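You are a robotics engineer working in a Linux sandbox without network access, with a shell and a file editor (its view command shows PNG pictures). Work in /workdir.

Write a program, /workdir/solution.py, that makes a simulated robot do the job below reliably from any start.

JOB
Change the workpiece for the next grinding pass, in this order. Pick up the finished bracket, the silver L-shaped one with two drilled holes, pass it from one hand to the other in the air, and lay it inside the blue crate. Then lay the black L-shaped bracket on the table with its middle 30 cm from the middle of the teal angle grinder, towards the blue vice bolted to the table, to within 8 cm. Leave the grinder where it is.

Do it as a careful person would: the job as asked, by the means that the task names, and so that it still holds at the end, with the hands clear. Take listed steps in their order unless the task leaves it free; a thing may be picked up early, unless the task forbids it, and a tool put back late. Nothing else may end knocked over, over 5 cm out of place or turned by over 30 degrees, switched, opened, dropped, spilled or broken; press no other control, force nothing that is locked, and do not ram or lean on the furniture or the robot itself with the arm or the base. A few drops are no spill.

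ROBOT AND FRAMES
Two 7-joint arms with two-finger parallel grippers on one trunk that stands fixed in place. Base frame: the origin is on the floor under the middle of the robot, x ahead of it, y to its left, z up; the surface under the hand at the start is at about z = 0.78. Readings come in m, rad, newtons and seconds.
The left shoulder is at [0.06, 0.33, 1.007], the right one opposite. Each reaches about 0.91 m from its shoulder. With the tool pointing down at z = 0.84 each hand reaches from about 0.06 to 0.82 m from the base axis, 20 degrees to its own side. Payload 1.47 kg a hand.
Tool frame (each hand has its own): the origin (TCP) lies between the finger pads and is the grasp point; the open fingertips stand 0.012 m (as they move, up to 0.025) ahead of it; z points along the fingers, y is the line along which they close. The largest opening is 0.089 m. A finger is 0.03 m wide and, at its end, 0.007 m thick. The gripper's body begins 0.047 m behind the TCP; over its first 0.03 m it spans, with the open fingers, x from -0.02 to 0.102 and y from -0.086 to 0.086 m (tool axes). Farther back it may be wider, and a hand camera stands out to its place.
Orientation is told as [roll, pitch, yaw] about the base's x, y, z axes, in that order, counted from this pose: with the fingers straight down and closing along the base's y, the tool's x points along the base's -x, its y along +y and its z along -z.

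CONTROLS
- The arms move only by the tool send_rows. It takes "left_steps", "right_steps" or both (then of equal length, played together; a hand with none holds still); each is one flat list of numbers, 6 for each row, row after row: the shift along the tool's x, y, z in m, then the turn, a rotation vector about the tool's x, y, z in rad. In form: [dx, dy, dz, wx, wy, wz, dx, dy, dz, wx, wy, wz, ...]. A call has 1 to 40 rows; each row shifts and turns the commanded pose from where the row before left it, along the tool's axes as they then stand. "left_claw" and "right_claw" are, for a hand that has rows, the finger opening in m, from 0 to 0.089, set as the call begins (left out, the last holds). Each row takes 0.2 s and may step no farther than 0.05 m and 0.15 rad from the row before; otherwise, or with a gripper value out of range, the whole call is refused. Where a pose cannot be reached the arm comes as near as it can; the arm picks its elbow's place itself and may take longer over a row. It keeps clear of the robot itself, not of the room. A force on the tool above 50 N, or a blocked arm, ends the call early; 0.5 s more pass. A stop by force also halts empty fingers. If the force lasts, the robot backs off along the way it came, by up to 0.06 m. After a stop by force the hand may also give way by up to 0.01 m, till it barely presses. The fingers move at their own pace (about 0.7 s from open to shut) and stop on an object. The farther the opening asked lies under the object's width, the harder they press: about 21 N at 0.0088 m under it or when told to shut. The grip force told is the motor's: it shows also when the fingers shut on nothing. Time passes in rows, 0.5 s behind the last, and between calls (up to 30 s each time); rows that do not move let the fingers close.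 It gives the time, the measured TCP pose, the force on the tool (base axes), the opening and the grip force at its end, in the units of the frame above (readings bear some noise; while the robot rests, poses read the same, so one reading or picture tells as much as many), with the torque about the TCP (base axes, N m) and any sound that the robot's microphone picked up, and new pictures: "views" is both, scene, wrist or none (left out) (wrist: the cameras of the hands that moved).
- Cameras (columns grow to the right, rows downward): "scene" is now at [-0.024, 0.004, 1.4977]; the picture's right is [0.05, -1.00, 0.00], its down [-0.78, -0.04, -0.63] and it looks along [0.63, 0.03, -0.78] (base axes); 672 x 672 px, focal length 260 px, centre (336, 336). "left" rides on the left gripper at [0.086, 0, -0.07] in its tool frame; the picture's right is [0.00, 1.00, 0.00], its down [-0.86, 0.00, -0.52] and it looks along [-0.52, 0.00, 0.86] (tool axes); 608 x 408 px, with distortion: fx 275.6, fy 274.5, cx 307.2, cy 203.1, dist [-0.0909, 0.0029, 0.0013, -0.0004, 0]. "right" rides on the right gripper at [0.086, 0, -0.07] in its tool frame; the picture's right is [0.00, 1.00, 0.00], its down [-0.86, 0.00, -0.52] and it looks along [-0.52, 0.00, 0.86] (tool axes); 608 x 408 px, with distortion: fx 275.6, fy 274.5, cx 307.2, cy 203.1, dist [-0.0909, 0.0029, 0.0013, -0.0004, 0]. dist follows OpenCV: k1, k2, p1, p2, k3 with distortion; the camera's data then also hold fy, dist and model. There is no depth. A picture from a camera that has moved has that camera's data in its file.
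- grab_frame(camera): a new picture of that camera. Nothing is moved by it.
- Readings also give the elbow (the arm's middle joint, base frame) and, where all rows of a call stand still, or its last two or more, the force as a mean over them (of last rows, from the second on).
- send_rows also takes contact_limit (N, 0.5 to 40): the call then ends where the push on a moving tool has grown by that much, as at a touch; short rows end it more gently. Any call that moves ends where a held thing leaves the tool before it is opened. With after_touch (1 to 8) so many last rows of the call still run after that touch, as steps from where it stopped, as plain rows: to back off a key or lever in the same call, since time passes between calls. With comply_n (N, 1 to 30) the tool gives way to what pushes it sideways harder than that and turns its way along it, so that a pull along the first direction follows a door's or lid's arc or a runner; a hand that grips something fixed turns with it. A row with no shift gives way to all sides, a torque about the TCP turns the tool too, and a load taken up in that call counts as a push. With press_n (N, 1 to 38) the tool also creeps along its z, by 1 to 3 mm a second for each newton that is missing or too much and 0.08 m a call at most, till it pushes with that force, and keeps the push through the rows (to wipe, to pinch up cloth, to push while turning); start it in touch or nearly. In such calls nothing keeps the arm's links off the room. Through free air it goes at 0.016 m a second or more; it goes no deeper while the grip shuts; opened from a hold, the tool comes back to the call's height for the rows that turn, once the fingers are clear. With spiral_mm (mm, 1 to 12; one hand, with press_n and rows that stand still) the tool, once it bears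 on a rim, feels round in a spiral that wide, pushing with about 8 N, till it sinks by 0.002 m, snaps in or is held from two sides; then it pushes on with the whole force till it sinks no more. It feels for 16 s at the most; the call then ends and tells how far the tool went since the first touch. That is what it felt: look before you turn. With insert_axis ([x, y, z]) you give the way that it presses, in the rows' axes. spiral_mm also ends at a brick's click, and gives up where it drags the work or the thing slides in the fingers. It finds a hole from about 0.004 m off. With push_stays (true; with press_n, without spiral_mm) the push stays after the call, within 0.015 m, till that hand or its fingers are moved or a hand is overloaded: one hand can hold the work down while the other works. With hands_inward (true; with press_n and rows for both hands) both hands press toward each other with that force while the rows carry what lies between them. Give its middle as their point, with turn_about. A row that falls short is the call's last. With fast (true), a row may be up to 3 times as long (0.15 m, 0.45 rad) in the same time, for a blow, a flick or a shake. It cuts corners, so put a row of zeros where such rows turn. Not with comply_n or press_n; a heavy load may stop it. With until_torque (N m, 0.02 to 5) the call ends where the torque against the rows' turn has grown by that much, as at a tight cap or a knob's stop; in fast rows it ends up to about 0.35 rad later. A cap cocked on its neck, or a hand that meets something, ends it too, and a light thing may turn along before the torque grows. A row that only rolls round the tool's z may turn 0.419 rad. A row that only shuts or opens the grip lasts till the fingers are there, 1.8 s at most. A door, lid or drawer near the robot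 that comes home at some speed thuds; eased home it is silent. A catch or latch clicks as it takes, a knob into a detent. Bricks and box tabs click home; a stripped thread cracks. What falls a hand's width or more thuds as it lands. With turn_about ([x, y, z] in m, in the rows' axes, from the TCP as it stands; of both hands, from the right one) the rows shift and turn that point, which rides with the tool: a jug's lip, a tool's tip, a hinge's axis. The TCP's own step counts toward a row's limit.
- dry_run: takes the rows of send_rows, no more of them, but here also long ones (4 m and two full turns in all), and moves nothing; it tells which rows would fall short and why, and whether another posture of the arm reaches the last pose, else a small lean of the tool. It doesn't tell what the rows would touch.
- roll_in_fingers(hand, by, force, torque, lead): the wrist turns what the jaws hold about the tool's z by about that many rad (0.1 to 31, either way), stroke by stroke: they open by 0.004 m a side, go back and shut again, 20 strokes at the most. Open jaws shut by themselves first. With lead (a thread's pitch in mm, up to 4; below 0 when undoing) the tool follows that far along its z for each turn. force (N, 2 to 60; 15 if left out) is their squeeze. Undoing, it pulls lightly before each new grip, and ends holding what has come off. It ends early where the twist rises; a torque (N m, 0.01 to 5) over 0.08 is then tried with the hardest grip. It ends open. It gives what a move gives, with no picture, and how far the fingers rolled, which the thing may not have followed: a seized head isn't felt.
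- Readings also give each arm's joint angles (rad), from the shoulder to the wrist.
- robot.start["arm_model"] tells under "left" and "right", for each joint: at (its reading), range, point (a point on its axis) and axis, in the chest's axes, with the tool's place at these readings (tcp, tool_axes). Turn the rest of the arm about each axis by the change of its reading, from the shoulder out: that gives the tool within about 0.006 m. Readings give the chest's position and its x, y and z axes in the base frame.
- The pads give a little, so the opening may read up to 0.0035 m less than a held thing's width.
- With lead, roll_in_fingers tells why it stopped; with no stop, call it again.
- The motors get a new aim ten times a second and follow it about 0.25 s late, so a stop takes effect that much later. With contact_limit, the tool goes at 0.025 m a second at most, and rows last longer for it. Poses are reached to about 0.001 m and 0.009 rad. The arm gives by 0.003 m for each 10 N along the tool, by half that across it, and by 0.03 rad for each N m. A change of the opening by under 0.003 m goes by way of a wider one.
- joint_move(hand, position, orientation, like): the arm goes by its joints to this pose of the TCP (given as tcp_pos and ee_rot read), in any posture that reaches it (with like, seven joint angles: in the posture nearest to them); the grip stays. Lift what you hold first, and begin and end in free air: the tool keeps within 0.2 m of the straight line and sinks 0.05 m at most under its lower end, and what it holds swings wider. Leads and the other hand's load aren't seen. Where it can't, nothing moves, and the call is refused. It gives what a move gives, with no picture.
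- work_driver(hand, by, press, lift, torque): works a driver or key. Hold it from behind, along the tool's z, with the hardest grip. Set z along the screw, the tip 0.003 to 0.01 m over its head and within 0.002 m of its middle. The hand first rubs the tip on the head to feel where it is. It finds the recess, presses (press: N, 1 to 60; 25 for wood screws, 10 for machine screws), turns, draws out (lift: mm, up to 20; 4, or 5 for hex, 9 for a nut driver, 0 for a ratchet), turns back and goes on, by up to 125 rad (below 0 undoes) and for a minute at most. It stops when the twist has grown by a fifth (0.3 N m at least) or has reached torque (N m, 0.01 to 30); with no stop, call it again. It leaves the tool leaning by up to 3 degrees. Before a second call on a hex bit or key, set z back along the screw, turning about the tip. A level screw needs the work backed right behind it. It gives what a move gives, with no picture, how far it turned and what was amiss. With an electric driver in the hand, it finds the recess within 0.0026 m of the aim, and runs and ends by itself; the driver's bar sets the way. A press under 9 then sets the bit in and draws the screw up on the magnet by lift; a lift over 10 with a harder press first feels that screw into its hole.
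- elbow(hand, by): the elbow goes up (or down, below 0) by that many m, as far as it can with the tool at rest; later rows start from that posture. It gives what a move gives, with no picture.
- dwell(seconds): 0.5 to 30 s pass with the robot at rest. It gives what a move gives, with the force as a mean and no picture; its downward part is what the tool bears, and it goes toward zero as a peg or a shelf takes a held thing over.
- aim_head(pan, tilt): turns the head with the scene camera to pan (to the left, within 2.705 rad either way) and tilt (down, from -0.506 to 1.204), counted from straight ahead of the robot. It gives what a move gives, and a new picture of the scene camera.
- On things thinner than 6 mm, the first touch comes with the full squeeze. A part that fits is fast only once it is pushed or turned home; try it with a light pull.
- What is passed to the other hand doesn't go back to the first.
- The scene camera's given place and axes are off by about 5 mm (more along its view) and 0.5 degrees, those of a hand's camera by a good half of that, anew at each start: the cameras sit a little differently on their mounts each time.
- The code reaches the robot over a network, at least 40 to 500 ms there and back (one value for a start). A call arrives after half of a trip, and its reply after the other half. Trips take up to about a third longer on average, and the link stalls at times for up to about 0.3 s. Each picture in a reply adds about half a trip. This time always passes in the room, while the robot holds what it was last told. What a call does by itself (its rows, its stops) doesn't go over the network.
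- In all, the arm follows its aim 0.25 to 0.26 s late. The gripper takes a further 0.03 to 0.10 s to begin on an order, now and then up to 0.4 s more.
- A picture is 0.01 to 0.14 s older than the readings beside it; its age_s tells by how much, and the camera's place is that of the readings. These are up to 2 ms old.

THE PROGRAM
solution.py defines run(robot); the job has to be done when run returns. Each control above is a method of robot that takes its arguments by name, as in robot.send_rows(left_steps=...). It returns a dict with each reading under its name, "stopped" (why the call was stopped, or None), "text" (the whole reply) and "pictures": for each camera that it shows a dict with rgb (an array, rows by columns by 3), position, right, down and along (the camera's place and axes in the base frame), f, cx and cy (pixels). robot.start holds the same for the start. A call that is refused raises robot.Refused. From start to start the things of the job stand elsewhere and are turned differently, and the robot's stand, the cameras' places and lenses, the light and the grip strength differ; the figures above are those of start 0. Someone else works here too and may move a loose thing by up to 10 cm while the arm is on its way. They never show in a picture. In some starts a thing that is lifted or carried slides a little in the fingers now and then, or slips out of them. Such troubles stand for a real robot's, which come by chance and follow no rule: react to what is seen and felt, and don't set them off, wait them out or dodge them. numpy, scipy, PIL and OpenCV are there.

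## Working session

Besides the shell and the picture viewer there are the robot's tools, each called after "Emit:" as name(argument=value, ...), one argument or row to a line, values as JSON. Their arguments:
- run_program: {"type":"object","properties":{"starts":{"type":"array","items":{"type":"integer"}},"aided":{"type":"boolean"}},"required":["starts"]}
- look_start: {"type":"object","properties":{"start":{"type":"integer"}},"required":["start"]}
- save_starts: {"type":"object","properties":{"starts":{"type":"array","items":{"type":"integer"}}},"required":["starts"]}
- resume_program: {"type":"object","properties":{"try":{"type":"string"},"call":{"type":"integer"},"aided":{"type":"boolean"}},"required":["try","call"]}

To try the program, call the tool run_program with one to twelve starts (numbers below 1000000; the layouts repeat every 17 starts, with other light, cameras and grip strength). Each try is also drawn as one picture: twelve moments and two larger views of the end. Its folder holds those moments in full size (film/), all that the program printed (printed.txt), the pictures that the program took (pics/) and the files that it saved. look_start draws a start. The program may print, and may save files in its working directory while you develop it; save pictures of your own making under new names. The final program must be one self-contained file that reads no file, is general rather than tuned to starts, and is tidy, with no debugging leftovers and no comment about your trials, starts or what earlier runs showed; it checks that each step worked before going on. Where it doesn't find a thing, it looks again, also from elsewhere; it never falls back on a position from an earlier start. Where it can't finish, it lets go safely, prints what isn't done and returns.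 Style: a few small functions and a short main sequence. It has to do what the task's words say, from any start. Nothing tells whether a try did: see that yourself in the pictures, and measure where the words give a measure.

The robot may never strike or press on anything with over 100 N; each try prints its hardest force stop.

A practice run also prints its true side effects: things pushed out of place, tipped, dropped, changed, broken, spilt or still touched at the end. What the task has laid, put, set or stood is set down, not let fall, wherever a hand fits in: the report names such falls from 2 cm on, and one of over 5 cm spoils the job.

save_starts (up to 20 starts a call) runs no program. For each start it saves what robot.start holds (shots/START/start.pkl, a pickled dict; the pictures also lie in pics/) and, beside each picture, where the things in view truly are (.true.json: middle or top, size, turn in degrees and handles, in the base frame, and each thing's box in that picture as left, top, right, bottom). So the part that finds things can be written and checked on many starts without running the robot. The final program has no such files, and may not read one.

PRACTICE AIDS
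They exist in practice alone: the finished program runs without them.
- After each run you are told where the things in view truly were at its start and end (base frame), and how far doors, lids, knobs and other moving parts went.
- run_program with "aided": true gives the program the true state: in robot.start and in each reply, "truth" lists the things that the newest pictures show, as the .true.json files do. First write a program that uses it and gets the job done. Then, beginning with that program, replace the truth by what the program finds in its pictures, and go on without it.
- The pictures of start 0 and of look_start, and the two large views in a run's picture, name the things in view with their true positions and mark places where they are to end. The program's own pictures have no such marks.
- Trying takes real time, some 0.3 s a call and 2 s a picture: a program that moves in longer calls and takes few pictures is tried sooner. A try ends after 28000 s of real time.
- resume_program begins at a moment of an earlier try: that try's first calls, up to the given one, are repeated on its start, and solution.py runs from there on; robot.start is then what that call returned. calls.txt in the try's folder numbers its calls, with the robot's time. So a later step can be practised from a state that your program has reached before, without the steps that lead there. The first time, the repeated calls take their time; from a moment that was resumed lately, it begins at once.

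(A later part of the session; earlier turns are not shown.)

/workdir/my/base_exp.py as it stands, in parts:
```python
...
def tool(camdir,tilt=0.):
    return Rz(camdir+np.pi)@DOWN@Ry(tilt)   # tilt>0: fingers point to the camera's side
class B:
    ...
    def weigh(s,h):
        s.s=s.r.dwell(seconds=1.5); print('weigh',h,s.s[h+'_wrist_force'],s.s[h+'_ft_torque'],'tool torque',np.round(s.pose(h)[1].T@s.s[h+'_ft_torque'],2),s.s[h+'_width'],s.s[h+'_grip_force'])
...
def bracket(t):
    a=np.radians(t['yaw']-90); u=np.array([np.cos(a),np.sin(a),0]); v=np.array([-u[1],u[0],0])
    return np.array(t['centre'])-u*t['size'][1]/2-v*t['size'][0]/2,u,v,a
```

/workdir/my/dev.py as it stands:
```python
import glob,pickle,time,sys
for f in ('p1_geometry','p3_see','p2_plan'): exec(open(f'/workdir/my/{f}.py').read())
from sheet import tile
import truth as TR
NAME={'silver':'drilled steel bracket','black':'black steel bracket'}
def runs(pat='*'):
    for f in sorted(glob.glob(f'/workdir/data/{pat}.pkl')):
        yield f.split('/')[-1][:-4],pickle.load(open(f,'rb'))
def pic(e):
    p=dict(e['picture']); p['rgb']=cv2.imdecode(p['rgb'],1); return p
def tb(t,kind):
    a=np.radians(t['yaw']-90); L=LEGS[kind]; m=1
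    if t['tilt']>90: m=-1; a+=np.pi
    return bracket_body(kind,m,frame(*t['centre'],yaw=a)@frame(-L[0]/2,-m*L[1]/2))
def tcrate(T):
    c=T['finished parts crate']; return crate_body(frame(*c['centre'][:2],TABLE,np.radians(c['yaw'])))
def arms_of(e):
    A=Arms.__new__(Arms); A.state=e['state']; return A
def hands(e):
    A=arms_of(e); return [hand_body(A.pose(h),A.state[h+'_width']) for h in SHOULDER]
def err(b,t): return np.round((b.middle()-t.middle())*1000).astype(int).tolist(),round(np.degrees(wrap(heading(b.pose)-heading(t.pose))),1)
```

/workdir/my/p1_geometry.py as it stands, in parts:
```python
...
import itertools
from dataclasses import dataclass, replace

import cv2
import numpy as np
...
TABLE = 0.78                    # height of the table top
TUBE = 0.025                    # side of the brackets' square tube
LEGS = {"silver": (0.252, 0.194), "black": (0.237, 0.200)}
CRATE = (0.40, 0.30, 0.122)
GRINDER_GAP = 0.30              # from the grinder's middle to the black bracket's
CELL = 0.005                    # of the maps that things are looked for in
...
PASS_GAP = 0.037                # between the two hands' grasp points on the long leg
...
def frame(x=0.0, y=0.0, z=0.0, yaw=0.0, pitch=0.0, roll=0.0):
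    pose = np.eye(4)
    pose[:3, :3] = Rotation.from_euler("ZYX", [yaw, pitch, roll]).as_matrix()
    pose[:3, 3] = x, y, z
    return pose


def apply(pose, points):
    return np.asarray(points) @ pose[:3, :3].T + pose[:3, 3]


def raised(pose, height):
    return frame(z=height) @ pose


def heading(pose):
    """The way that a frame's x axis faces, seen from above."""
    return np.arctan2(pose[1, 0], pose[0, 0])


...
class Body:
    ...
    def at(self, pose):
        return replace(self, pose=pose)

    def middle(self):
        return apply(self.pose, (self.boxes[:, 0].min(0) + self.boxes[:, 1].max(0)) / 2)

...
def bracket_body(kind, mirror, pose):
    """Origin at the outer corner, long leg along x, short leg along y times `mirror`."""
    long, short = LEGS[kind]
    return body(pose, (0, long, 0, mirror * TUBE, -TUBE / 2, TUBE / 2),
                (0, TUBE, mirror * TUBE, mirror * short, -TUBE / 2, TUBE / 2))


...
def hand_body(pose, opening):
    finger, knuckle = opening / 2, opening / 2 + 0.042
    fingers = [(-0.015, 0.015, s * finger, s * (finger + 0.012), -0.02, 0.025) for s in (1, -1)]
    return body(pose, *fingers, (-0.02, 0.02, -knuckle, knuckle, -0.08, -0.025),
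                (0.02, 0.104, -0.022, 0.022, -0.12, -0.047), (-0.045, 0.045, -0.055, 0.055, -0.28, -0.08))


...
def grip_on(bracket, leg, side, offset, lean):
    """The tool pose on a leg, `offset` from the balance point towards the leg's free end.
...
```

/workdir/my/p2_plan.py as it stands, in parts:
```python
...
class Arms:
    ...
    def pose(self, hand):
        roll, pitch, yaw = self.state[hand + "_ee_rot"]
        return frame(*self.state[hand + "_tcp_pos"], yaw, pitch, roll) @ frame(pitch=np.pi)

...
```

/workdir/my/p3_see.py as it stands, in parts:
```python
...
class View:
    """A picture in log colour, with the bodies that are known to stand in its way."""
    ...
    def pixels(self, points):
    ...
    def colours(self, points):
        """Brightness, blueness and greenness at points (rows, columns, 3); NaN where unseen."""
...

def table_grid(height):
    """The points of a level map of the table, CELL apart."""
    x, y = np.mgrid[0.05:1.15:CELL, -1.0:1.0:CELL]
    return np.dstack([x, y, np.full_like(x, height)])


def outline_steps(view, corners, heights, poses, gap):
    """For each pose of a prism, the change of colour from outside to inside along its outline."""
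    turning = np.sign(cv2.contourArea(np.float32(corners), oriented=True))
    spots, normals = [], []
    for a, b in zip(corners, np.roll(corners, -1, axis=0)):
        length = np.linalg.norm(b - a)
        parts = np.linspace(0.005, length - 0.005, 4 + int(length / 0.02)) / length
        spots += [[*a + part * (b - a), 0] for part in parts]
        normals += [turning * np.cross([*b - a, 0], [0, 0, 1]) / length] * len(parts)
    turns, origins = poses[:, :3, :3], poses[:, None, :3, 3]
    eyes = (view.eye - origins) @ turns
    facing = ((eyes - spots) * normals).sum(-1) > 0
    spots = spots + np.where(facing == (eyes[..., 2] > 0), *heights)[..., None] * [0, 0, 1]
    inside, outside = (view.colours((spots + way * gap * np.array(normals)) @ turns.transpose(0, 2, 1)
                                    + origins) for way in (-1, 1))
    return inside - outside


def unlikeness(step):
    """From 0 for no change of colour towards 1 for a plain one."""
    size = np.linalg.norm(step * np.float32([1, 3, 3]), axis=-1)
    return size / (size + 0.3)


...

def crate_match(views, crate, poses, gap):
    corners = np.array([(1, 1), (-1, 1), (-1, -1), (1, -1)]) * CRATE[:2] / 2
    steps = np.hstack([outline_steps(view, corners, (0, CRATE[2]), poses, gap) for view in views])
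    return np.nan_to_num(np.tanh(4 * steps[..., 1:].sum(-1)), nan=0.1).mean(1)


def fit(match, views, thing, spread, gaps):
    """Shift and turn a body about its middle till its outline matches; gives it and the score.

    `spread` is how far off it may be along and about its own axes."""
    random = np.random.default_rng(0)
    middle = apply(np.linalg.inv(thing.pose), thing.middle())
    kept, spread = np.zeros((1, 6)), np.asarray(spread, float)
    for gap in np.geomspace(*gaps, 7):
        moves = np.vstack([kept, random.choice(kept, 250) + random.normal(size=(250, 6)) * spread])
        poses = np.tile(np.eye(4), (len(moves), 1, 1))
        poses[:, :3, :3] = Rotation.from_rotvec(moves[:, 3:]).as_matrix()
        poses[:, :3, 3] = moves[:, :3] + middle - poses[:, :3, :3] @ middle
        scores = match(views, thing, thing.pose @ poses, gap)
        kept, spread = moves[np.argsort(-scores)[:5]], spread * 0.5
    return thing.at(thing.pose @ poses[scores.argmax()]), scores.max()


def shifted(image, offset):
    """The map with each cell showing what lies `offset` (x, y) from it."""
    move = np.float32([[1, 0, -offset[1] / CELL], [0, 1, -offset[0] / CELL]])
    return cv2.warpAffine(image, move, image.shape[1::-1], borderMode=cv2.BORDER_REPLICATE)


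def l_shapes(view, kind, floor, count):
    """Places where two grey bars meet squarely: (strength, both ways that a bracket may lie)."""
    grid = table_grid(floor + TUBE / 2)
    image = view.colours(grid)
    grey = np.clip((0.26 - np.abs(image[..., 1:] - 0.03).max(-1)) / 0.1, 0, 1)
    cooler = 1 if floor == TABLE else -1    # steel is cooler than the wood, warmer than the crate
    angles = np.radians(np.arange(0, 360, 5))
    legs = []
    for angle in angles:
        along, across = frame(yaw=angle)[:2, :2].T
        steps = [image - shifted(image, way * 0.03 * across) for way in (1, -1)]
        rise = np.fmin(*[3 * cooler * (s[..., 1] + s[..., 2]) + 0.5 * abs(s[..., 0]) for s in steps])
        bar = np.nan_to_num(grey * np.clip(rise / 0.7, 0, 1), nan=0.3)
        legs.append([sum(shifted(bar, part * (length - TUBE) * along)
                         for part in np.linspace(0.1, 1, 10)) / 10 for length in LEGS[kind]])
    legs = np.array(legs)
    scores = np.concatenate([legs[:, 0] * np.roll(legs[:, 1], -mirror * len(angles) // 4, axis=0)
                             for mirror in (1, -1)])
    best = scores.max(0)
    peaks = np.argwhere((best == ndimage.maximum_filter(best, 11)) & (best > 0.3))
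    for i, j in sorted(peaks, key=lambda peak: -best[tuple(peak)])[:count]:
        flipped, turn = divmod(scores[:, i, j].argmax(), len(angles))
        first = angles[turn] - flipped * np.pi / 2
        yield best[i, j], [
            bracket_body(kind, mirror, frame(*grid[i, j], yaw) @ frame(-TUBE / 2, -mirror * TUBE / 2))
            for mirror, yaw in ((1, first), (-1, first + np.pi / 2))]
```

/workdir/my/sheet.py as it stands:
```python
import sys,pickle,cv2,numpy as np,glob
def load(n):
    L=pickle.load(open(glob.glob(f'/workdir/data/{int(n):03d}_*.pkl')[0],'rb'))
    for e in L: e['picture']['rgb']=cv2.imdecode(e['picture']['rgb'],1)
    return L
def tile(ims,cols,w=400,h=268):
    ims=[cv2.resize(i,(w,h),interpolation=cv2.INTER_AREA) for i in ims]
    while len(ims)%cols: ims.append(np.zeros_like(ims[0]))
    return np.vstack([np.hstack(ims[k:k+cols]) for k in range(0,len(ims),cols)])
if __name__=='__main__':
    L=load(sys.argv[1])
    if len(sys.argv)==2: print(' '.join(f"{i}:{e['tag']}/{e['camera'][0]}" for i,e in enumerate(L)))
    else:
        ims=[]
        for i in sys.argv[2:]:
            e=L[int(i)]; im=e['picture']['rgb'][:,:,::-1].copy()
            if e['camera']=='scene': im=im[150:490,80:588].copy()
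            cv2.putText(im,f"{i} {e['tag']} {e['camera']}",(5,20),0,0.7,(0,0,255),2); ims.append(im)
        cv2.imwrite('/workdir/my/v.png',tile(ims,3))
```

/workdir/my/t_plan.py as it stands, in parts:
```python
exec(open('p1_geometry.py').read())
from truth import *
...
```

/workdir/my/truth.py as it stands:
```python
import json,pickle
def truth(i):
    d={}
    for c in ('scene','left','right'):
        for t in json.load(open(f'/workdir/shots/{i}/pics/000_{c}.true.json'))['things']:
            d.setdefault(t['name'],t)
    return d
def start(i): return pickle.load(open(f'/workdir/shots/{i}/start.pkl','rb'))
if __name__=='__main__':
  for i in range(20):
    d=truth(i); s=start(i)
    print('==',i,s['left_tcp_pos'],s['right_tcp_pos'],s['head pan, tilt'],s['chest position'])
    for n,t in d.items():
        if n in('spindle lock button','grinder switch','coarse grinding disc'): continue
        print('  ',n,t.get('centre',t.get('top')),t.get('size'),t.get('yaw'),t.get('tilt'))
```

View /workdir/my/v.png

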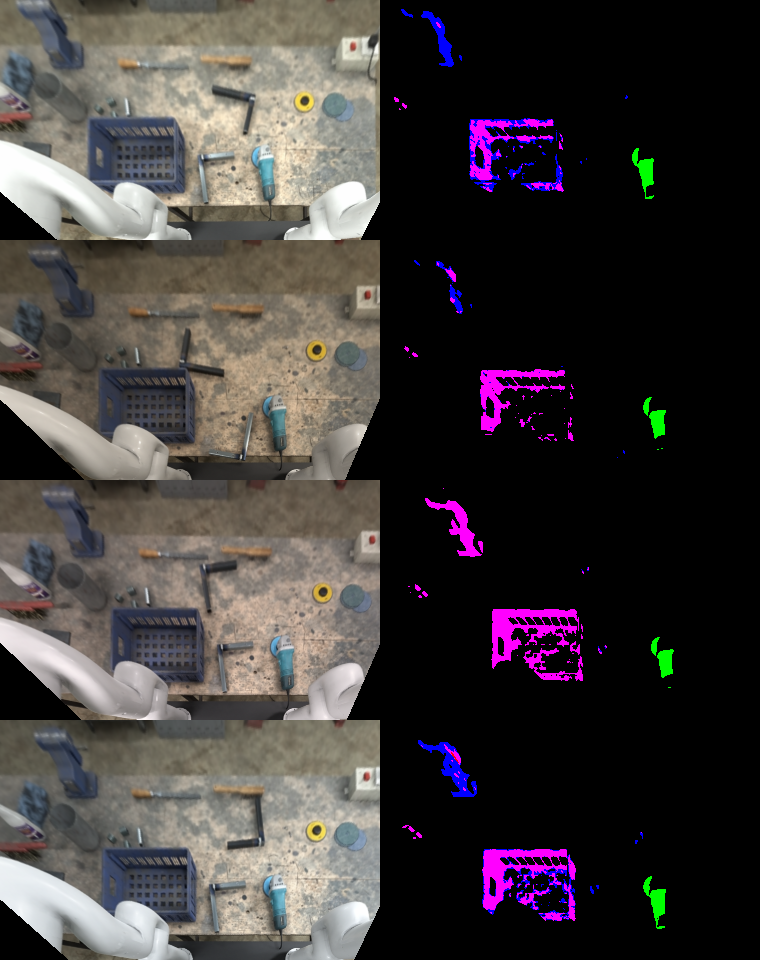

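```bash
cd /workdir/my; python3 - <<'E'
p=open('p3_see.py').read()
a=p.index('def table_grid');b=p.index('def outline_steps')
p=p[:a]+'''def table_grid(height, far=1.05, wide=0.8):
    """The points of a level map of the table, CELL apart."""
    x, y = np.mgrid[0.05:far:CELL, -wide:wide:CELL]
    return np.dstack([x, y, np.full_like(x, height)])


'''+p[b:]
a=p.index('def unlikeness');b=p.index('def crate_match')
p=p[:a]+'''def stands_out(step, backdrop):
    """How much a change of colour looks like that from the backdrop to a steel bracket."""
    light, cool = step[..., 0], 3 * (step[..., 1] + step[..., 2])
    if backdrop == "table":
        return np.maximum(0, cool + np.maximum(-0.8 * light, 0.4 * light))
    if backdrop == "crate":
        return np.maximum(0, light - 0.5 * cool)
    return np.hypot(light, cool)


def bracket_match(backdrop, views, bracket, poses, gap):
    (long, side), short = bracket.boxes[0].sum(0)[:2], max(bracket.boxes[1, :, 1], key=abs)
    corners = np.array([(0, 0), (long, 0), (long, side), (TUBE, side), (TUBE, short), (0, short)])
    steps = [outline_steps(view, corners, (-TUBE / 2, TUBE / 2), poses, gap) for view in views]
    rise = stands_out(np.hstack(steps), backdrop)
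    return np.nan_to_num(rise / (rise + 0.4), nan=0.35).mean(1)


'''+p[b:]
a=p.index('def l_shapes')
p=p[:a]+'''def l_shapes(view, kind, backdrop):
    """Places where two grey bars meet squarely: (strength, both ways that a bracket may lie)."""
    grid = table_grid(FLOOR[backdrop] + TUBE / 2)
    image = view.colours(grid)
    grey = np.clip((0.26 - np.abs(image[..., 1:] - 0.03).max(-1)) / 0.1, 0, 1)
    angles = np.radians(np.arange(0, 360, 5))
    legs = []
    for angle in angles:
        along, across = frame(yaw=angle)[:2, :2].T
        rise = np.fmin(*[stands_out(image - shifted(image, way * across), backdrop)
                         for way in (0.03, -0.03)])
        bar = np.nan_to_num(grey * np.clip(rise / 0.8, 0, 1), nan=0.35)
        legs.append([sum(shifted(bar, part * (length - TUBE) * along)
                         for part in np.linspace(0.1, 1, 10)) / 10 for length in LEGS[kind]])
    legs = np.array(legs)
    scores = np.concatenate([legs[:, 0] * np.roll(legs[:, 1], -mirror * len(angles) // 4, axis=0)
                             for mirror in (1, -1)])
    best = scores.max(0)
    peaks = np.argwhere((best == ndimage.maximum_filter(best, 11)) & (best > 0.3))
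    for i, j in sorted(peaks, key=lambda peak: -best[tuple(peak)])[:5]:
        flipped, turn = divmod(scores[:, i, j].argmax(), len(angles))
        first = angles[turn] - flipped * np.pi / 2
        yield best[i, j], [
            bracket_body(kind, mirror, frame(*grid[i, j], yaw) @ frame(-TUBE / 2, -mirror * TUBE / 2))
            for mirror, yaw in ((1, first), (-1, first + np.pi / 2))]


def along_leg(bracket, leg, distances):
    """Points on the middle of a leg's upper face."""
    spots = np.tile(bracket.boxes[leg].mean(0) + [0, 0, TUBE / 2], (len(distances), 1))
    spots[:, leg] = np.sign(spots[:, leg]) * distances
    return apply(bracket.pose, spots)


def shade(view, bracket):
    """How much brighter the bracket is than what lies around it."""
    tops = np.array([along_leg(bracket, leg, np.linspace(0.08, 0.18, 12)) for leg in (0, 1)])
    around = np.vstack([tops + bracket.pose[:3, :3] @ [x, y, -TUBE]
                        for x in (0.05, -0.05) for y in (0.05, -0.05)])
    return np.nanmedian(view.colours(tops)[..., 0]) - np.nanmedian(view.colours(around)[..., 0])


def hole_contrast(view, bracket):
    """How plainly the fainter of the finished bracket's two holes shows."""
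    spots = np.array([along_leg(bracket, 1, hole + np.linspace(-0.016, 0.016, 17)) for hole in HOLES])
    light = view.colours(spots)[..., 0]
    return (np.minimum(light[:, :-8], light[:, 8:]) - light[:, 4:-4]).max(1).min()


def patches(view, height, weigh):
    """The map's patches of one colour, the strongest first, each as (points, weights)."""
    grid = table_grid(height, 1.3, 1.2)
    tint = view.colours(grid)[..., 1:]
    weight = np.nan_to_num(weigh(*np.moveaxis(tint - np.nanmedian(tint, axis=(0, 1)), -1, 0))).clip(0)
    labels, count = ndimage.label(cv2.blur(np.float32(weight > 0), (5, 5)) > 0.4)
    masses = ndimage.sum(weight, labels, np.arange(1, count + 1))
    masks = [labels == index + 1 for index in np.argsort(-masses)[:4] if masses[index] > 3]
    return [(grid[mask], weight[mask]) for mask in masks]


def blue(blueness, greenness):
    return (blueness - 0.21) * (greenness < 0.3)


def teal(blueness, greenness):
    return (greenness - 0.2) * (greenness > blueness)

'''
open('p3_see.py','w').write(p)
p=open('p1_geometry.py').read()
p=p.replace("CRATE = (0.40, 0.30, 0.122)\n","""HOLES = (0.066, 0.150)          # along the silver bracket's short leg
CRATE = (0.40, 0.30, 0.122)
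FLOOR = {"table": TABLE, "crate": TABLE + 0.015}
""").replace("import dataclass, replace\n","import dataclass, replace\nfrom functools import partial\n")
p=p.replace('''    def middle(self):''','''    def grown(self, margin):
        return replace(self, boxes=self.boxes + [[-margin], [margin]])

    def middle(self):''')
open('p1_geometry.py','w').write(p)
E
cat > t1.py <<'E'
exec(open('dev.py').read())
for idx in map(int,sys.argv[1:]):
  for n,L in runs('00[56]*'):
    e=L[idx]; v=View(pic(e),[tcrate(e['truth']).grown(0.012)]+hands(e)); sc=e['camera']=='scene'
    out=[]
    for st,cs in l_shapes(v,'black' if idx>23 else 'silver','table'):
        r=[fit(partial(bracket_match,'table'),[v],c,[.006,.006,0,0,0,.04],(.01,.006 if sc else .003)) for c in cs]
        b,s=max(r,key=lambda x:x[1]); who='-'
        for kind in LEGS:
            t=tb(e['truth'][NAME[kind]],kind)
            if np.linalg.norm(t.pose[:3,3]-b.pose[:3,3])<0.05: who=kind[0]+str(round(err(b,t)[1]))+f" sh{shade(v,b):.2f} h{hole_contrast(v,b):.2f} m{s-min(x[1] for x in r):.2f}"
        if who!='-' or s>0.4: out.append(f"{who} {st:.2f} {s:.2f}"+(str(b.pose[:2,3].round(2)) if who=='-' else ''))
    print(n[9:],' | '.join(out))
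E
python3 t1.py 0 2 25
cat > t5.py <<'E'
exec(open('dev.py').read())
for n,L in runs('00[56]*'):
    e=L[0]; v=View(pic(e)); o=np.array(e['truth']['work table']['top'][:2])-[0.6,0]
    print(n[9:],[(np.round(P.mean(0)[:2]-o,2).tolist(),len(w),round(float(w.sum()))) for P,w in patches(v,TABLE+.08,blue)][:3],[(np.round(P.mean(0)[:2]-o,3).tolist(),len(w),round(float(w.sum())),np.round(cv2.minAreaRect(np.float32(P[:,:2]))[1],2).tolist()) for P,w in patches(v,TABLE+.05,teal)][:2])
E
python3 t5.py
```

```text
0 s0 sh0.08 h0.02 m0.15 0.90 0.63 | b-1 sh-0.86 h-0.01 m0.08 0.81 0.56 | - 0.33 0.48[0.25 0.17]
1 b-2 sh-0.92 h-0.00 m0.03 0.93 0.59 | s0 sh-0.21 h0.02 m0.14 0.87 0.65 | s-88 sh-0.07 h-0.01 m0.07 0.46 0.49 | - 0.32 0.48[0.2  0.07]
10 s0 sh-0.10 h0.31 m0.13 0.90 0.71 | b-1 sh-0.80 hnan m0.05 0.60 0.55 | - 0.38 0.41[0.54 0.25]
11 b0 sh-0.99 h-0.00 m0.15 0.92 0.64 | s0 sh-0.17 h-0.00 m0.18 0.87 0.66 | - 0.37 0.47[0.2  0.11] | - 0.31 0.46[ 0.93 -0.11]
12 s-1 sh-0.16 h0.01 m0.16 0.89 0.66 | b-1 sh-0.75 h-0.01 m0.08 0.88 0.60
2 s-1 sh-0.04 h0.17 m0.16 0.89 0.67 | b-3 sh-0.52 h0.01 m0.11 0.86 0.64 | - 0.43 0.51[0.4  0.13] | - 0.32 0.47[0.2  0.11] | - 0.30 0.48[0.26 0.11]
3 s0 sh-0.09 h0.24 m0.13 0.97 0.72 | b-2 sh-0.65 h0.00 m0.10 0.81 0.55 | - 0.39 0.40[0.51 0.28] | - 0.32 0.49[ 0.4  -0.07]
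4 s0 sh-0.10 h0.16 m0.17 0.91 0.67 | b-2 sh-0.74 h0.01 m0.11 0.73 0.58 | - 0.32 0.41[0.53 0.61]
5 s0 sh-0.16 h0.05 m0.16 0.89 0.66 | - 0.45 0.46[0.44 0.22] | b0 sh-0.74 hnan m0.03 0.37 0.46 | - 0.36 0.43[0.49 0.24] | b-1 sh-0.73 hnan m0.07 0.35 0.51
6 s0 sh-0.16 h0.11 m0.13 0.92 0.70 | b-4 sh-0.78 h0.00 m0.03 0.82 0.56 | - 0.33 0.41[0.2  0.34]
7 s0 sh-0.20 h-0.02 m0.16 0.87 0.66 | b-1 sh-0.99 h0.01 m0.06 0.83 0.61 | - 0.53 0.45[ 0.46 -0.1 ]
8 s-1 sh-0.04 h-0.01 m0.16 0.89 0.64 | b-2 sh-0.54 h0.01 m0.08 0.72 0.53 | - 0.41 0.47[0.39 0.18] | - 0.33 0.45[0.13 0.16]
9 s0 sh-0.26 h-0.02 m0.15 0.88 0.65 | b-1 sh-0.68 h-0.01 m0.09 0.86 0.58 | - 0.36 0.40[0.53 0.24] | - 0.36 0.42[0.55 0.14]
0 s-1 sh-0.03 h1.48 m0.12 0.90 0.63 | - 0.32 0.46[0.23 0.15]
1 s0 sh-0.06 h1.75 m0.06 0.85 0.60
10 s1 sh-0.03 h0.83 m0.05 0.48 0.54 | - 0.33 0.41[ 0.35 -0.07]
11 s0 sh-0.08 h1.50 m0.04 0.77 0.55
12 s-1 sh-0.07 h1.39 m0.10 0.83 0.63
2 s0 sh-0.08 h1.80 m0.08 0.85 0.63 | - 0.30 0.44[0.42 0.21]
3 s-1 sh-0.11 h0.90 m0.06 0.50 0.54 | - 0.34 0.43[ 0.38 -0.05]
4 s-1 sh-0.01 h1.79 m0.05 0.86 0.59
5 s-1 sh-0.23 h1.55 m0.11 0.84 0.65
6 s0 sh-0.06 h0.75 m0.07 0.49 0.54 | - 0.34 0.41[ 0.39 -0.02] | - 0.34 0.44[0.35 0.02]
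7 s-1 sh-0.19 h1.66 m0.10 0.85 0.66
8 s-1 sh-0.26 h1.58 m0.10 0.88 0.66 | - 0.32 0.45[0.17 0.16]
9 s-1 sh-0.11 h1.63 m0.11 0.85 0.65 | - 0.31 0.43[ 0.46 -0.08]
0 b0 sh-0.90 h-0.02 m0.10 0.90 0.65 | - 0.37 0.46[ 0.63 -0.03] | - 0.31 0.50[ 0.56 -0.04]
1 b0 sh-0.92 h-0.02 m0.08 0.84 0.60 | - 0.34 0.50[ 0.86 -0.01] | - 0.34 0.47[0.58 0.05]
10 b0 sh-0.89 hnan m0.11 0.84 0.64 | - 0.54 0.46[0.94 0.21] | - 0.32 0.48[0.64 0.26]
11 b1 sh-0.90 h-0.00 m0.05 0.87 0.55
12 b0 sh-0.94 h-0.03 m0.07 0.84 0.63 | - 0.34 0.53[ 0.72 -0.07] | - 0.34 0.41[ 0.99 -0.04]
2 b0 sh-0.81 h-0.00 m0.07 0.93 0.63 | - 0.36 0.45[0.63 0.08] | - 0.35 0.42[ 0.98 -0.08] | - 0.35 0.43[0.98 0.12] | - 0.35 0.42[0.98 0.14]
3 b0 sh-0.71 h0.00 m0.14 0.95 0.72 | - 0.43 0.46[0.91 0.24]
4 b0 sh-0.79 h-0.00 m0.09 0.83 0.59 | - 0.33 0.47[0.63 0.09] | - 0.33 0.46[0.63 0.09]
5 b0 sh-1.00 h0.01 m0.08 0.83 0.62 | - 0.34 0.43[0.76 0.11]
6 b0 sh-0.86 h-0.01 m0.10 0.83 0.62 | - 0.34 0.52[ 0.64 -0.01] | - 0.31 0.41[0.92 0.13]
7 b0 sh-0.81 h-0.02 m0.14 0.88 0.71
8 b0 sh-0.82 h-0.02 m0.10 0.97 0.69 | - 0.35 0.43[ 0.98 -0.12] | - 0.35 0.43[ 0.98 -0.12] | - 0.35 0.43[ 0.98 -0.12]
9 b0 sh-0.81 h0.01 m0.08 0.79 0.65 | b0 sh-0.81 h0.01 m0.09 0.79 0.65 | - 0.34 0.47[0.6  0.13]
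0 [([0.42, 0.46], 4472, 362), ([0.98, 0.84], 1235, 72)] [([0.34, -0.178], 623, 137, [0.27, 0.1]), ([0.683, -0.537], 321, 4, [0.1, 0.1])]
1 [([0.44, 0.46], 3847, 293), ([0.99, 0.84], 1199, 72), ([0.68, 1.04], 110, 13)] [([0.347, -0.175], 640, 143, [0.27, 0.11])]
10 [([0.44, 0.46], 3766, 285), ([1.0, 0.85], 1238, 74), ([0.67, 1.02], 37, 6)] [([0.342, -0.176], 656, 150, [0.28, 0.11]), ([0.682, -0.534], 287, 3, [0.1, 0.09])]
11 [([0.44, 0.44], 3875, 318), ([0.97, 0.81], 1166, 73), ([0.65, 0.97], 21, 4)] [([0.341, -0.187], 622, 135, [0.27, 0.11]), ([0.686, -0.549], 355, 5, [0.1, 0.1])]
12 [([0.45, 0.44], 3397, 286), ([0.98, 0.8], 1171, 73), ([0.36, 0.42], 349, 15)] [([0.343, -0.192], 627, 143, [0.27, 0.11]), ([0.684, -0.554], 311, 3, [0.1, 0.1])]
2 [([0.44, 0.45], 4154, 347), ([1.0, 0.83], 1275, 84), ([0.68, 1.03], 145, 18)] [([0.342, -0.201], 686, 155, [0.28, 0.11])]
3 [([0.44, 0.46], 3773, 316), ([0.98, 0.83], 1307, 81), ([0.35, 0.44], 438, 19)] [([0.338, -0.186], 638, 142, [0.28, 0.11])]
4 [([0.43, 0.44], 3941, 330), ([0.97, 0.81], 1194, 80), ([0.66, 1.0], 125, 16)] [([0.335, -0.192], 647, 151, [0.27, 0.11]), ([0.686, -0.554], 311, 4, [0.1, 0.1])]
5 [([0.43, 0.45], 3919, 312), ([0.97, 0.82], 1194, 76), ([0.64, 0.99], 38, 6)] [([0.333, -0.183], 630, 144, [0.11, 0.26]), ([0.675, -0.539], 318, 4, [0.1, 0.09])]
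6 [([0.45, 0.45], 3567, 300), ([0.99, 0.82], 1250, 78), ([0.36, 0.43], 410, 17)] [([0.346, -0.186], 637, 142, [0.27, 0.11]), ([0.695, -0.555], 306, 3, [0.1, 0.09])]
7 [([0.43, 0.43], 3818, 309), ([0.96, 0.79], 1174, 70), ([0.64, 0.96], 38, 6)] [([0.341, -0.195], 643, 148, [0.27, 0.11]), ([0.689, -0.564], 304, 3, [0.1, 0.09])]
8 [([0.43, 0.45], 4077, 348), ([0.97, 0.82], 1257, 79), ([0.65, 0.98], 25, 4)] [([0.339, -0.186], 614, 137, [0.27, 0.11]), ([0.688, -0.551], 334, 4, [0.1, 0.1])]
9 [([0.44, 0.45], 3618, 274), ([0.98, 0.83], 1188, 73), ([0.69, 1.03], 27, 4)] [([0.339, -0.174], 641, 149, [0.27, 0.11]), ([0.676, -0.526], 313, 4, [0.1, 0.09])]
```

```bash
cd /workdir/my; python3 - <<'E'
p=open('p3_see.py').read()
p=p.replace('''def fit(match, views, thing, spread, gaps):
    """Shift and turn a body about its middle till its outline matches; gives it and the score.
''','''def fit(match, views, thing, spread, gaps, pivot=None):
    """Shift and turn a body till its outline matches; gives it and the score.
''').replace("middle = apply(np.linalg.inv(thing.pose), thing.middle())","middle = apply(np.linalg.inv(thing.pose), thing.middle() if pivot is None else pivot)")
p+='''
def fit_in_hand(view, tool, bracket):
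    """Where a held bracket has slid or swung to between the pads, and how well that matches."""
    shut = np.abs(tool[:3, 1] @ bracket.pose[:3, :3]) > 0.7
    spread = [*np.where(shut, 0.002, 0.008), *np.where(shut, 0.12, 0.015)]
    seen, score = fit(partial(bracket_match, "air"), [view], bracket, spread, (0.008, 0.002), tool[:3, 3])
    slide = np.linalg.inv(tool) @ seen.pose @ np.linalg.inv(bracket.pose) @ tool
    slide = frame(x=slide[0, 3], z=slide[2, 3], pitch=np.arctan2(-slide[2, 0], slide[0, 0]))
    return bracket.at(tool @ slide @ np.linalg.inv(tool) @ bracket.pose), score

'''
open('p3_see.py','w').write(p)
E
cat > t6.py <<'E'
exec(open('dev.py').read())
for n,L in runs('00[56]*'):
    out=[]
    T0=tb(L[4]['truth'][NAME['silver']],'silver'); side=1 if abs(heading(T0.pose))<1.5 else -1
    relR=np.linalg.inv(grip_on(T0,0,side,-PASS_GAP/2,0))@T0.pose
    relL=np.linalg.inv(frame(x=side*PASS_GAP,z=0.024,roll=np.pi))@relR
    B0=tb(L[27]['truth'][NAME['black']],'black'); hb=L[27]['camera']; relB=np.linalg.inv(raised(arms_of(L[27]).pose(hb),-0.048))@B0.pose
    for i,h,rel,B,kind in ((5,'right',relR,T0,'silver'),(9,'right',relR,T0,'silver'),(10,'right',relR,T0,'silver'),(18,'left',relL,T0,'silver'),(20,'left',relL,T0,'silver'),(28,hb,relB,B0,'black')):
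        e=L[i]; A=arms_of(e); tool=A.pose(h); c=e['camera']
        v=View(pic(e),[hand_body(A.pose(c),A.state[c+'_width'])])
        b0=B.at(tool@rel); b,s=fit_in_hand(v,tool,b0)
        t=e['truth'][NAME[kind]]; d=(b.middle()-t['centre'])@tool[:3,:3]*1000
        ang=np.degrees(Rotation.from_matrix((np.linalg.inv(b0.pose)@b.pose)[:3,:3]).magnitude())
        out.append(f"{d[0]:3.0f},{d[2]:3.0f} a{ang:2.0f} {s:.2f}")
    print(n[9:].ljust(2),' | '.join(out))
E
python3 t6.py
```

```text
0   -8,-12 a17 0.46 |  -2, -2 a 0 0.58 |  -8, -7 a 9 0.40 |  -4,-12 a13 0.46 |   1, 16 a13 0.43 |  14,-10 a24 0.49
1   -6,-13 a18 0.45 |  -5, 10 a 4 0.62 |   4,-21 a13 0.43 |  -7,-10 a13 0.45 |  -4, -8 a15 0.47 |   1, 18 a11 0.45
10   2, 18 a 9 0.38 |  -6, -6 a 3 0.51 |   2,  2 a 4 0.38 |  12,  9 a 7 0.41 |   2, -1 a 0 0.44 | -14, 21 a12 0.42
11 -11,-21 a18 0.46 |   2, -5 a 6 0.62 |  -6,-12 a 3 0.45 |   4,  3 a18 0.44 |  -2, 13 a 9 0.43 |  -8, 27 a 8 0.45
12 -12,-14 a15 0.45 |  -3, -3 a 0 0.65 | -11, -6 a 8 0.38 |  -4, -8 a13 0.44 |   2, -3 a18 0.46 |  -3, 12 a 5 0.45
2  -10, -4 a14 0.45 |   1, -4 a 1 0.65 |  -1, -6 a 8 0.40 |  -1, -2 a19 0.41 |   4,  1 a18 0.46 |  -5,  6 a 3 0.50
3   -1, -0 a 1 0.39 |   4, -3 a 0 0.55 |  11,-26 a 5 0.38 |  -3, -1 a 4 0.39 |   6, 14 a10 0.41 | -12, 35 a 9 0.48
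4  -10, -4 a14 0.46 |  -7, -4 a 2 0.60 |  -1,-15 a 6 0.43 |  -3,  3 a20 0.43 |  -3,  2 a14 0.45 |   1, 10 a10 0.52
5  -20, 14 a 8 0.46 |  -4, -4 a 0 0.64 |  -8,  8 a 2 0.39 |  -4, -7 a15 0.41 |  -1, -1 a18 0.45 |  -2,  9 a 3 0.45
6    7,  9 a 8 0.39 |  -7,  4 a 7 0.54 |  -2, 11 a10 0.37 |  24,  4 a 4 0.44 |   5, -2 a 2 0.43 |   1, 12 a 9 0.42
7  -10, -8 a15 0.45 |   2,  3 a 1 0.64 |  -5, -3 a 5 0.40 |   6, -8 a16 0.43 |   2, -0 a11 0.41 |   8,-15 a29 0.43
8  -14, -3 a11 0.44 |  -0,  2 a 0 0.63 |  -7,  7 a 0 0.39 |   6,-10 a21 0.47 |   1, -4 a10 0.44 |  14, -8 a29 0.49
9  -10,-16 a15 0.43 |  -0, -7 a 1 0.65 | -11,-14 a12 0.39 |  -0, -2 a10 0.45 |   0, -3 a10 0.44 |   5,  8 a 9 0.55
```

```bash
cd /workdir/my; python3 - <<'E'
p=open('p3_see.py').read()
a=p.index('def fit(');b=p.index('def shifted')
p=p[:a]+'''def fit(match, view, thing, leeway, pivot=None):
    """Shift and turn a body till its outline matches; gives it and the score.

    `leeway` is how far off it may be along and about its own axes."""
    middle = apply(np.linalg.inv(thing.pose), thing.middle() if pivot is None else pivot)
    pixel = np.linalg.norm(thing.middle() - view.eye) / view.camera["f"]
    axes = np.diag(leeway)[np.nonzero(leeway)]

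    def poses(amounts):
        moves = amounts.T @ axes
        result = np.tile(np.eye(4), (len(moves), 1, 1))
        result[:, :3, :3] = Rotation.from_rotvec(moves[:, 3:]).as_matrix()
        result[:, :3, 3] = moves[:, :3] + middle - result[:, :3, :3] @ middle
        return thing.pose @ result

    def mismatch(amounts):
        return -match(view, thing, poses(amounts), pixel + np.array([0.001, 0.004]))

    best = optimize.differential_evolution(
        mismatch, [(-1, 1)] * len(axes), x0=np.zeros(len(axes)), popsize=20, maxiter=10 * len(axes),
        recombination=0.9, tol=0.004, seed=0, polish=False, vectorized=True, updating="deferred")
    return thing.at(poses(best.x[:, None])[0]), -best.fun


'''+p[b:]
a=p.index('def outline_steps');b=p.index('def stands_out')
p=p[:a]+'''def outline_steps(view, corners, heights, poses, gaps):
    """For each pose of a prism, the changes of colour from outside to inside along its outline."""
    sides = np.roll(corners, -1, axis=0) - corners
    lengths = np.linalg.norm(sides, axis=1)
    parts = [np.linspace(0.006, length - 0.006, 4 + int(length / 0.02)) / length for length in lengths]
    side = np.repeat(np.arange(len(sides)), [len(part) for part in parts])
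    spots = np.pad(corners[side] + np.concatenate(parts)[:, None] * sides[side], ((0, 0), (0, 1)))
    turning = np.sign(cv2.contourArea(np.float32(corners), oriented=True))
    normals = turning * (sides / lengths[:, None])[side] @ [[0, -1, 0], [1, 0, 0]]
    turns, origins = poses[:, :3, :3], poses[:, None, :3, 3]
    eyes = (view.eye - origins) @ turns
    facing = ((eyes - spots) * normals).sum(-1) > 0
    spots = spots + np.where(facing == (eyes[..., 2] > 0), *heights)[..., None] * [0, 0, 1]
    probes = np.hstack([spots + gap * normals for gap in (*-gaps, *gaps)])
    inside, outside = np.hsplit(view.colours(probes @ turns.transpose(0, 2, 1) + origins), 2)
    return inside - outside


'''+p[b:]
p=p.replace("(backdrop, views, bracket, poses, gap)","(backdrop, view, bracket, poses, gaps)").replace('''    steps = [outline_steps(view, corners, (-TUBE / 2, TUBE / 2), poses, gap) for view in views]
    rise = stands_out(np.hstack(steps), backdrop)''','''    rise = stands_out(outline_steps(view, corners, (-TUBE / 2, TUBE / 2), poses, gaps), backdrop)''')
p=p.replace("(views, crate, poses, gap)","(view, crate, poses, gaps)").replace("np.hstack([outline_steps(view, corners, (0, CRATE[2]), poses, gap) for view in views])","outline_steps(view, corners, (0, CRATE[2]), poses, gaps)")
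p=p.replace('''    spread = [*np.where(shut, 0.002, 0.008), *np.where(shut, 0.12, 0.015)]
    seen, score = fit(partial(bracket_match, "air"), [view], bracket, spread, (0.008, 0.002), tool[:3, 3])''','''    leeway = [*np.where(shut, 0.008, 0.025), *np.where(shut, 0.3, 0.04)]
    seen, score = fit(partial(bracket_match, "air"), view, bracket, leeway, tool[:3, 3])''')
open('p3_see.py','w').write(p)
E
cat >> dev.py <<'E'
def draw(v,bodies,cols=((0,255,0),(0,0,255),(255,255,0),(255,0,255))):
    im=v.camera['rgb'][:,:,::-1].copy()
    for b,col in zip(bodies,cols):
        for lo,hi in b.boxes:
            for ax in range(3):
                for c in itertools.product(*[(lo[k],hi[k]) if k!=ax else (0,) for k in range(3)]):
                    P=np.tile(np.array(c,float),(30,1)); P[:,ax]=np.linspace(lo[ax],hi[ax],30)
                    for x,y in zip(*v.pixels(apply(b.pose,P))):
                        if abs(x)<2000 and abs(y)<2000: cv2.circle(im,(int(round(x)),int(round(y))),1,col,-1)
    return im
E
sed -i 's/^for n,L in runs.*/ims=[]\n&/; s/^        t=e\[.truth.\]\[NAME\[kind\]\];/        if n[9:] in ("1","6") and i in (5,9,18): ims.append(draw(v,[b]))\n&/' t6.py; echo "cv2.imwrite('v.png',tile(ims,3))" >> t6.py; time python3 t6.py
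```

```text
0   -8, -8 a14 0.47 |  -2, -7 a 2 0.62 |   1, -2 a 1 0.46 |  -5, -6 a12 0.47 |   4,  2 a17 0.47 |   9, -8 a17 0.50
1  -11,  7 a 9 0.48 |  -5, 10 a 4 0.63 |  -1,  9 a 1 0.46 |  -3,-22 a17 0.46 |  -5, -8 a15 0.49 |  17, 11 a11 0.46
10  13, 12 a12 0.42 |  -1,-23 a 9 0.56 |   9, -6 a 0 0.41 |  -5,  6 a 1 0.46 |   2,  0 a 0 0.45 |   8, 11 a13 0.47
11 -20, -3 a17 0.49 |   1, -5 a 5 0.63 |  -9,  6 a 1 0.46 |   1, -5 a12 0.46 |  -2,  7 a10 0.46 | -16, 15 a 1 0.47
12 -22, 17 a 7 0.48 |  -3, -6 a 1 0.67 |  -0,-16 a 7 0.45 |  -4,-10 a15 0.48 |   0,-15 a17 0.47 |  -4,  3 a 1 0.47
2  -16, 14 a 7 0.48 |   1, -7 a 0 0.67 |  -0,  4 a 1 0.46 |  -0,-13 a17 0.48 |   2, -4 a15 0.47 |  -4, -3 a 6 0.50
3  -14, -1 a15 0.42 |   2, -6 a 0 0.58 |  13,-39 a 9 0.41 |   6,  1 a 2 0.45 |   3,  2 a 1 0.44 | -11, 16 a 2 0.49
4   -7, -7 a11 0.48 |  -5, -2 a 2 0.64 |  -0,  0 a 3 0.46 |  -7, -1 a12 0.47 |  -4, -2 a16 0.46 |  -8, 14 a 2 0.54
5  -25, 18 a 7 0.48 |  -4, -4 a 0 0.65 |  28, 39 a14 0.46 |  -5, -9 a14 0.48 |  -5, -5 a15 0.48 | -12,  9 a 1 0.50
6    3,  1 a 3 0.43 |  -5,-13 a 3 0.58 |  15,-16 a 2 0.42 |  25,  3 a 5 0.46 |   4, -4 a 1 0.44 |  -3,  2 a 1 0.47
7  -21, 15 a 9 0.48 |   2, -0 a 1 0.65 |   2,-20 a 9 0.45 |   1,-12 a10 0.46 |   2,-10 a13 0.45 |  -4, 10 a 4 0.49
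8  -22, 13 a 8 0.48 |  -1, -2 a 1 0.65 |  29, 36 a12 0.44 |  -1, -6 a11 0.47 |  -0, -6 a 9 0.46 |   5, -6 a11 0.52
9  -23, 20 a 3 0.47 |   0, -7 a 1 0.65 |  -2,-18 a 9 0.45 |   1,-10 a14 0.47 |   1, -8 a12 0.46 |  12, -2 a17 0.56
real	1m18.730s
user	1m18.774s
sys	0m0.136s
```

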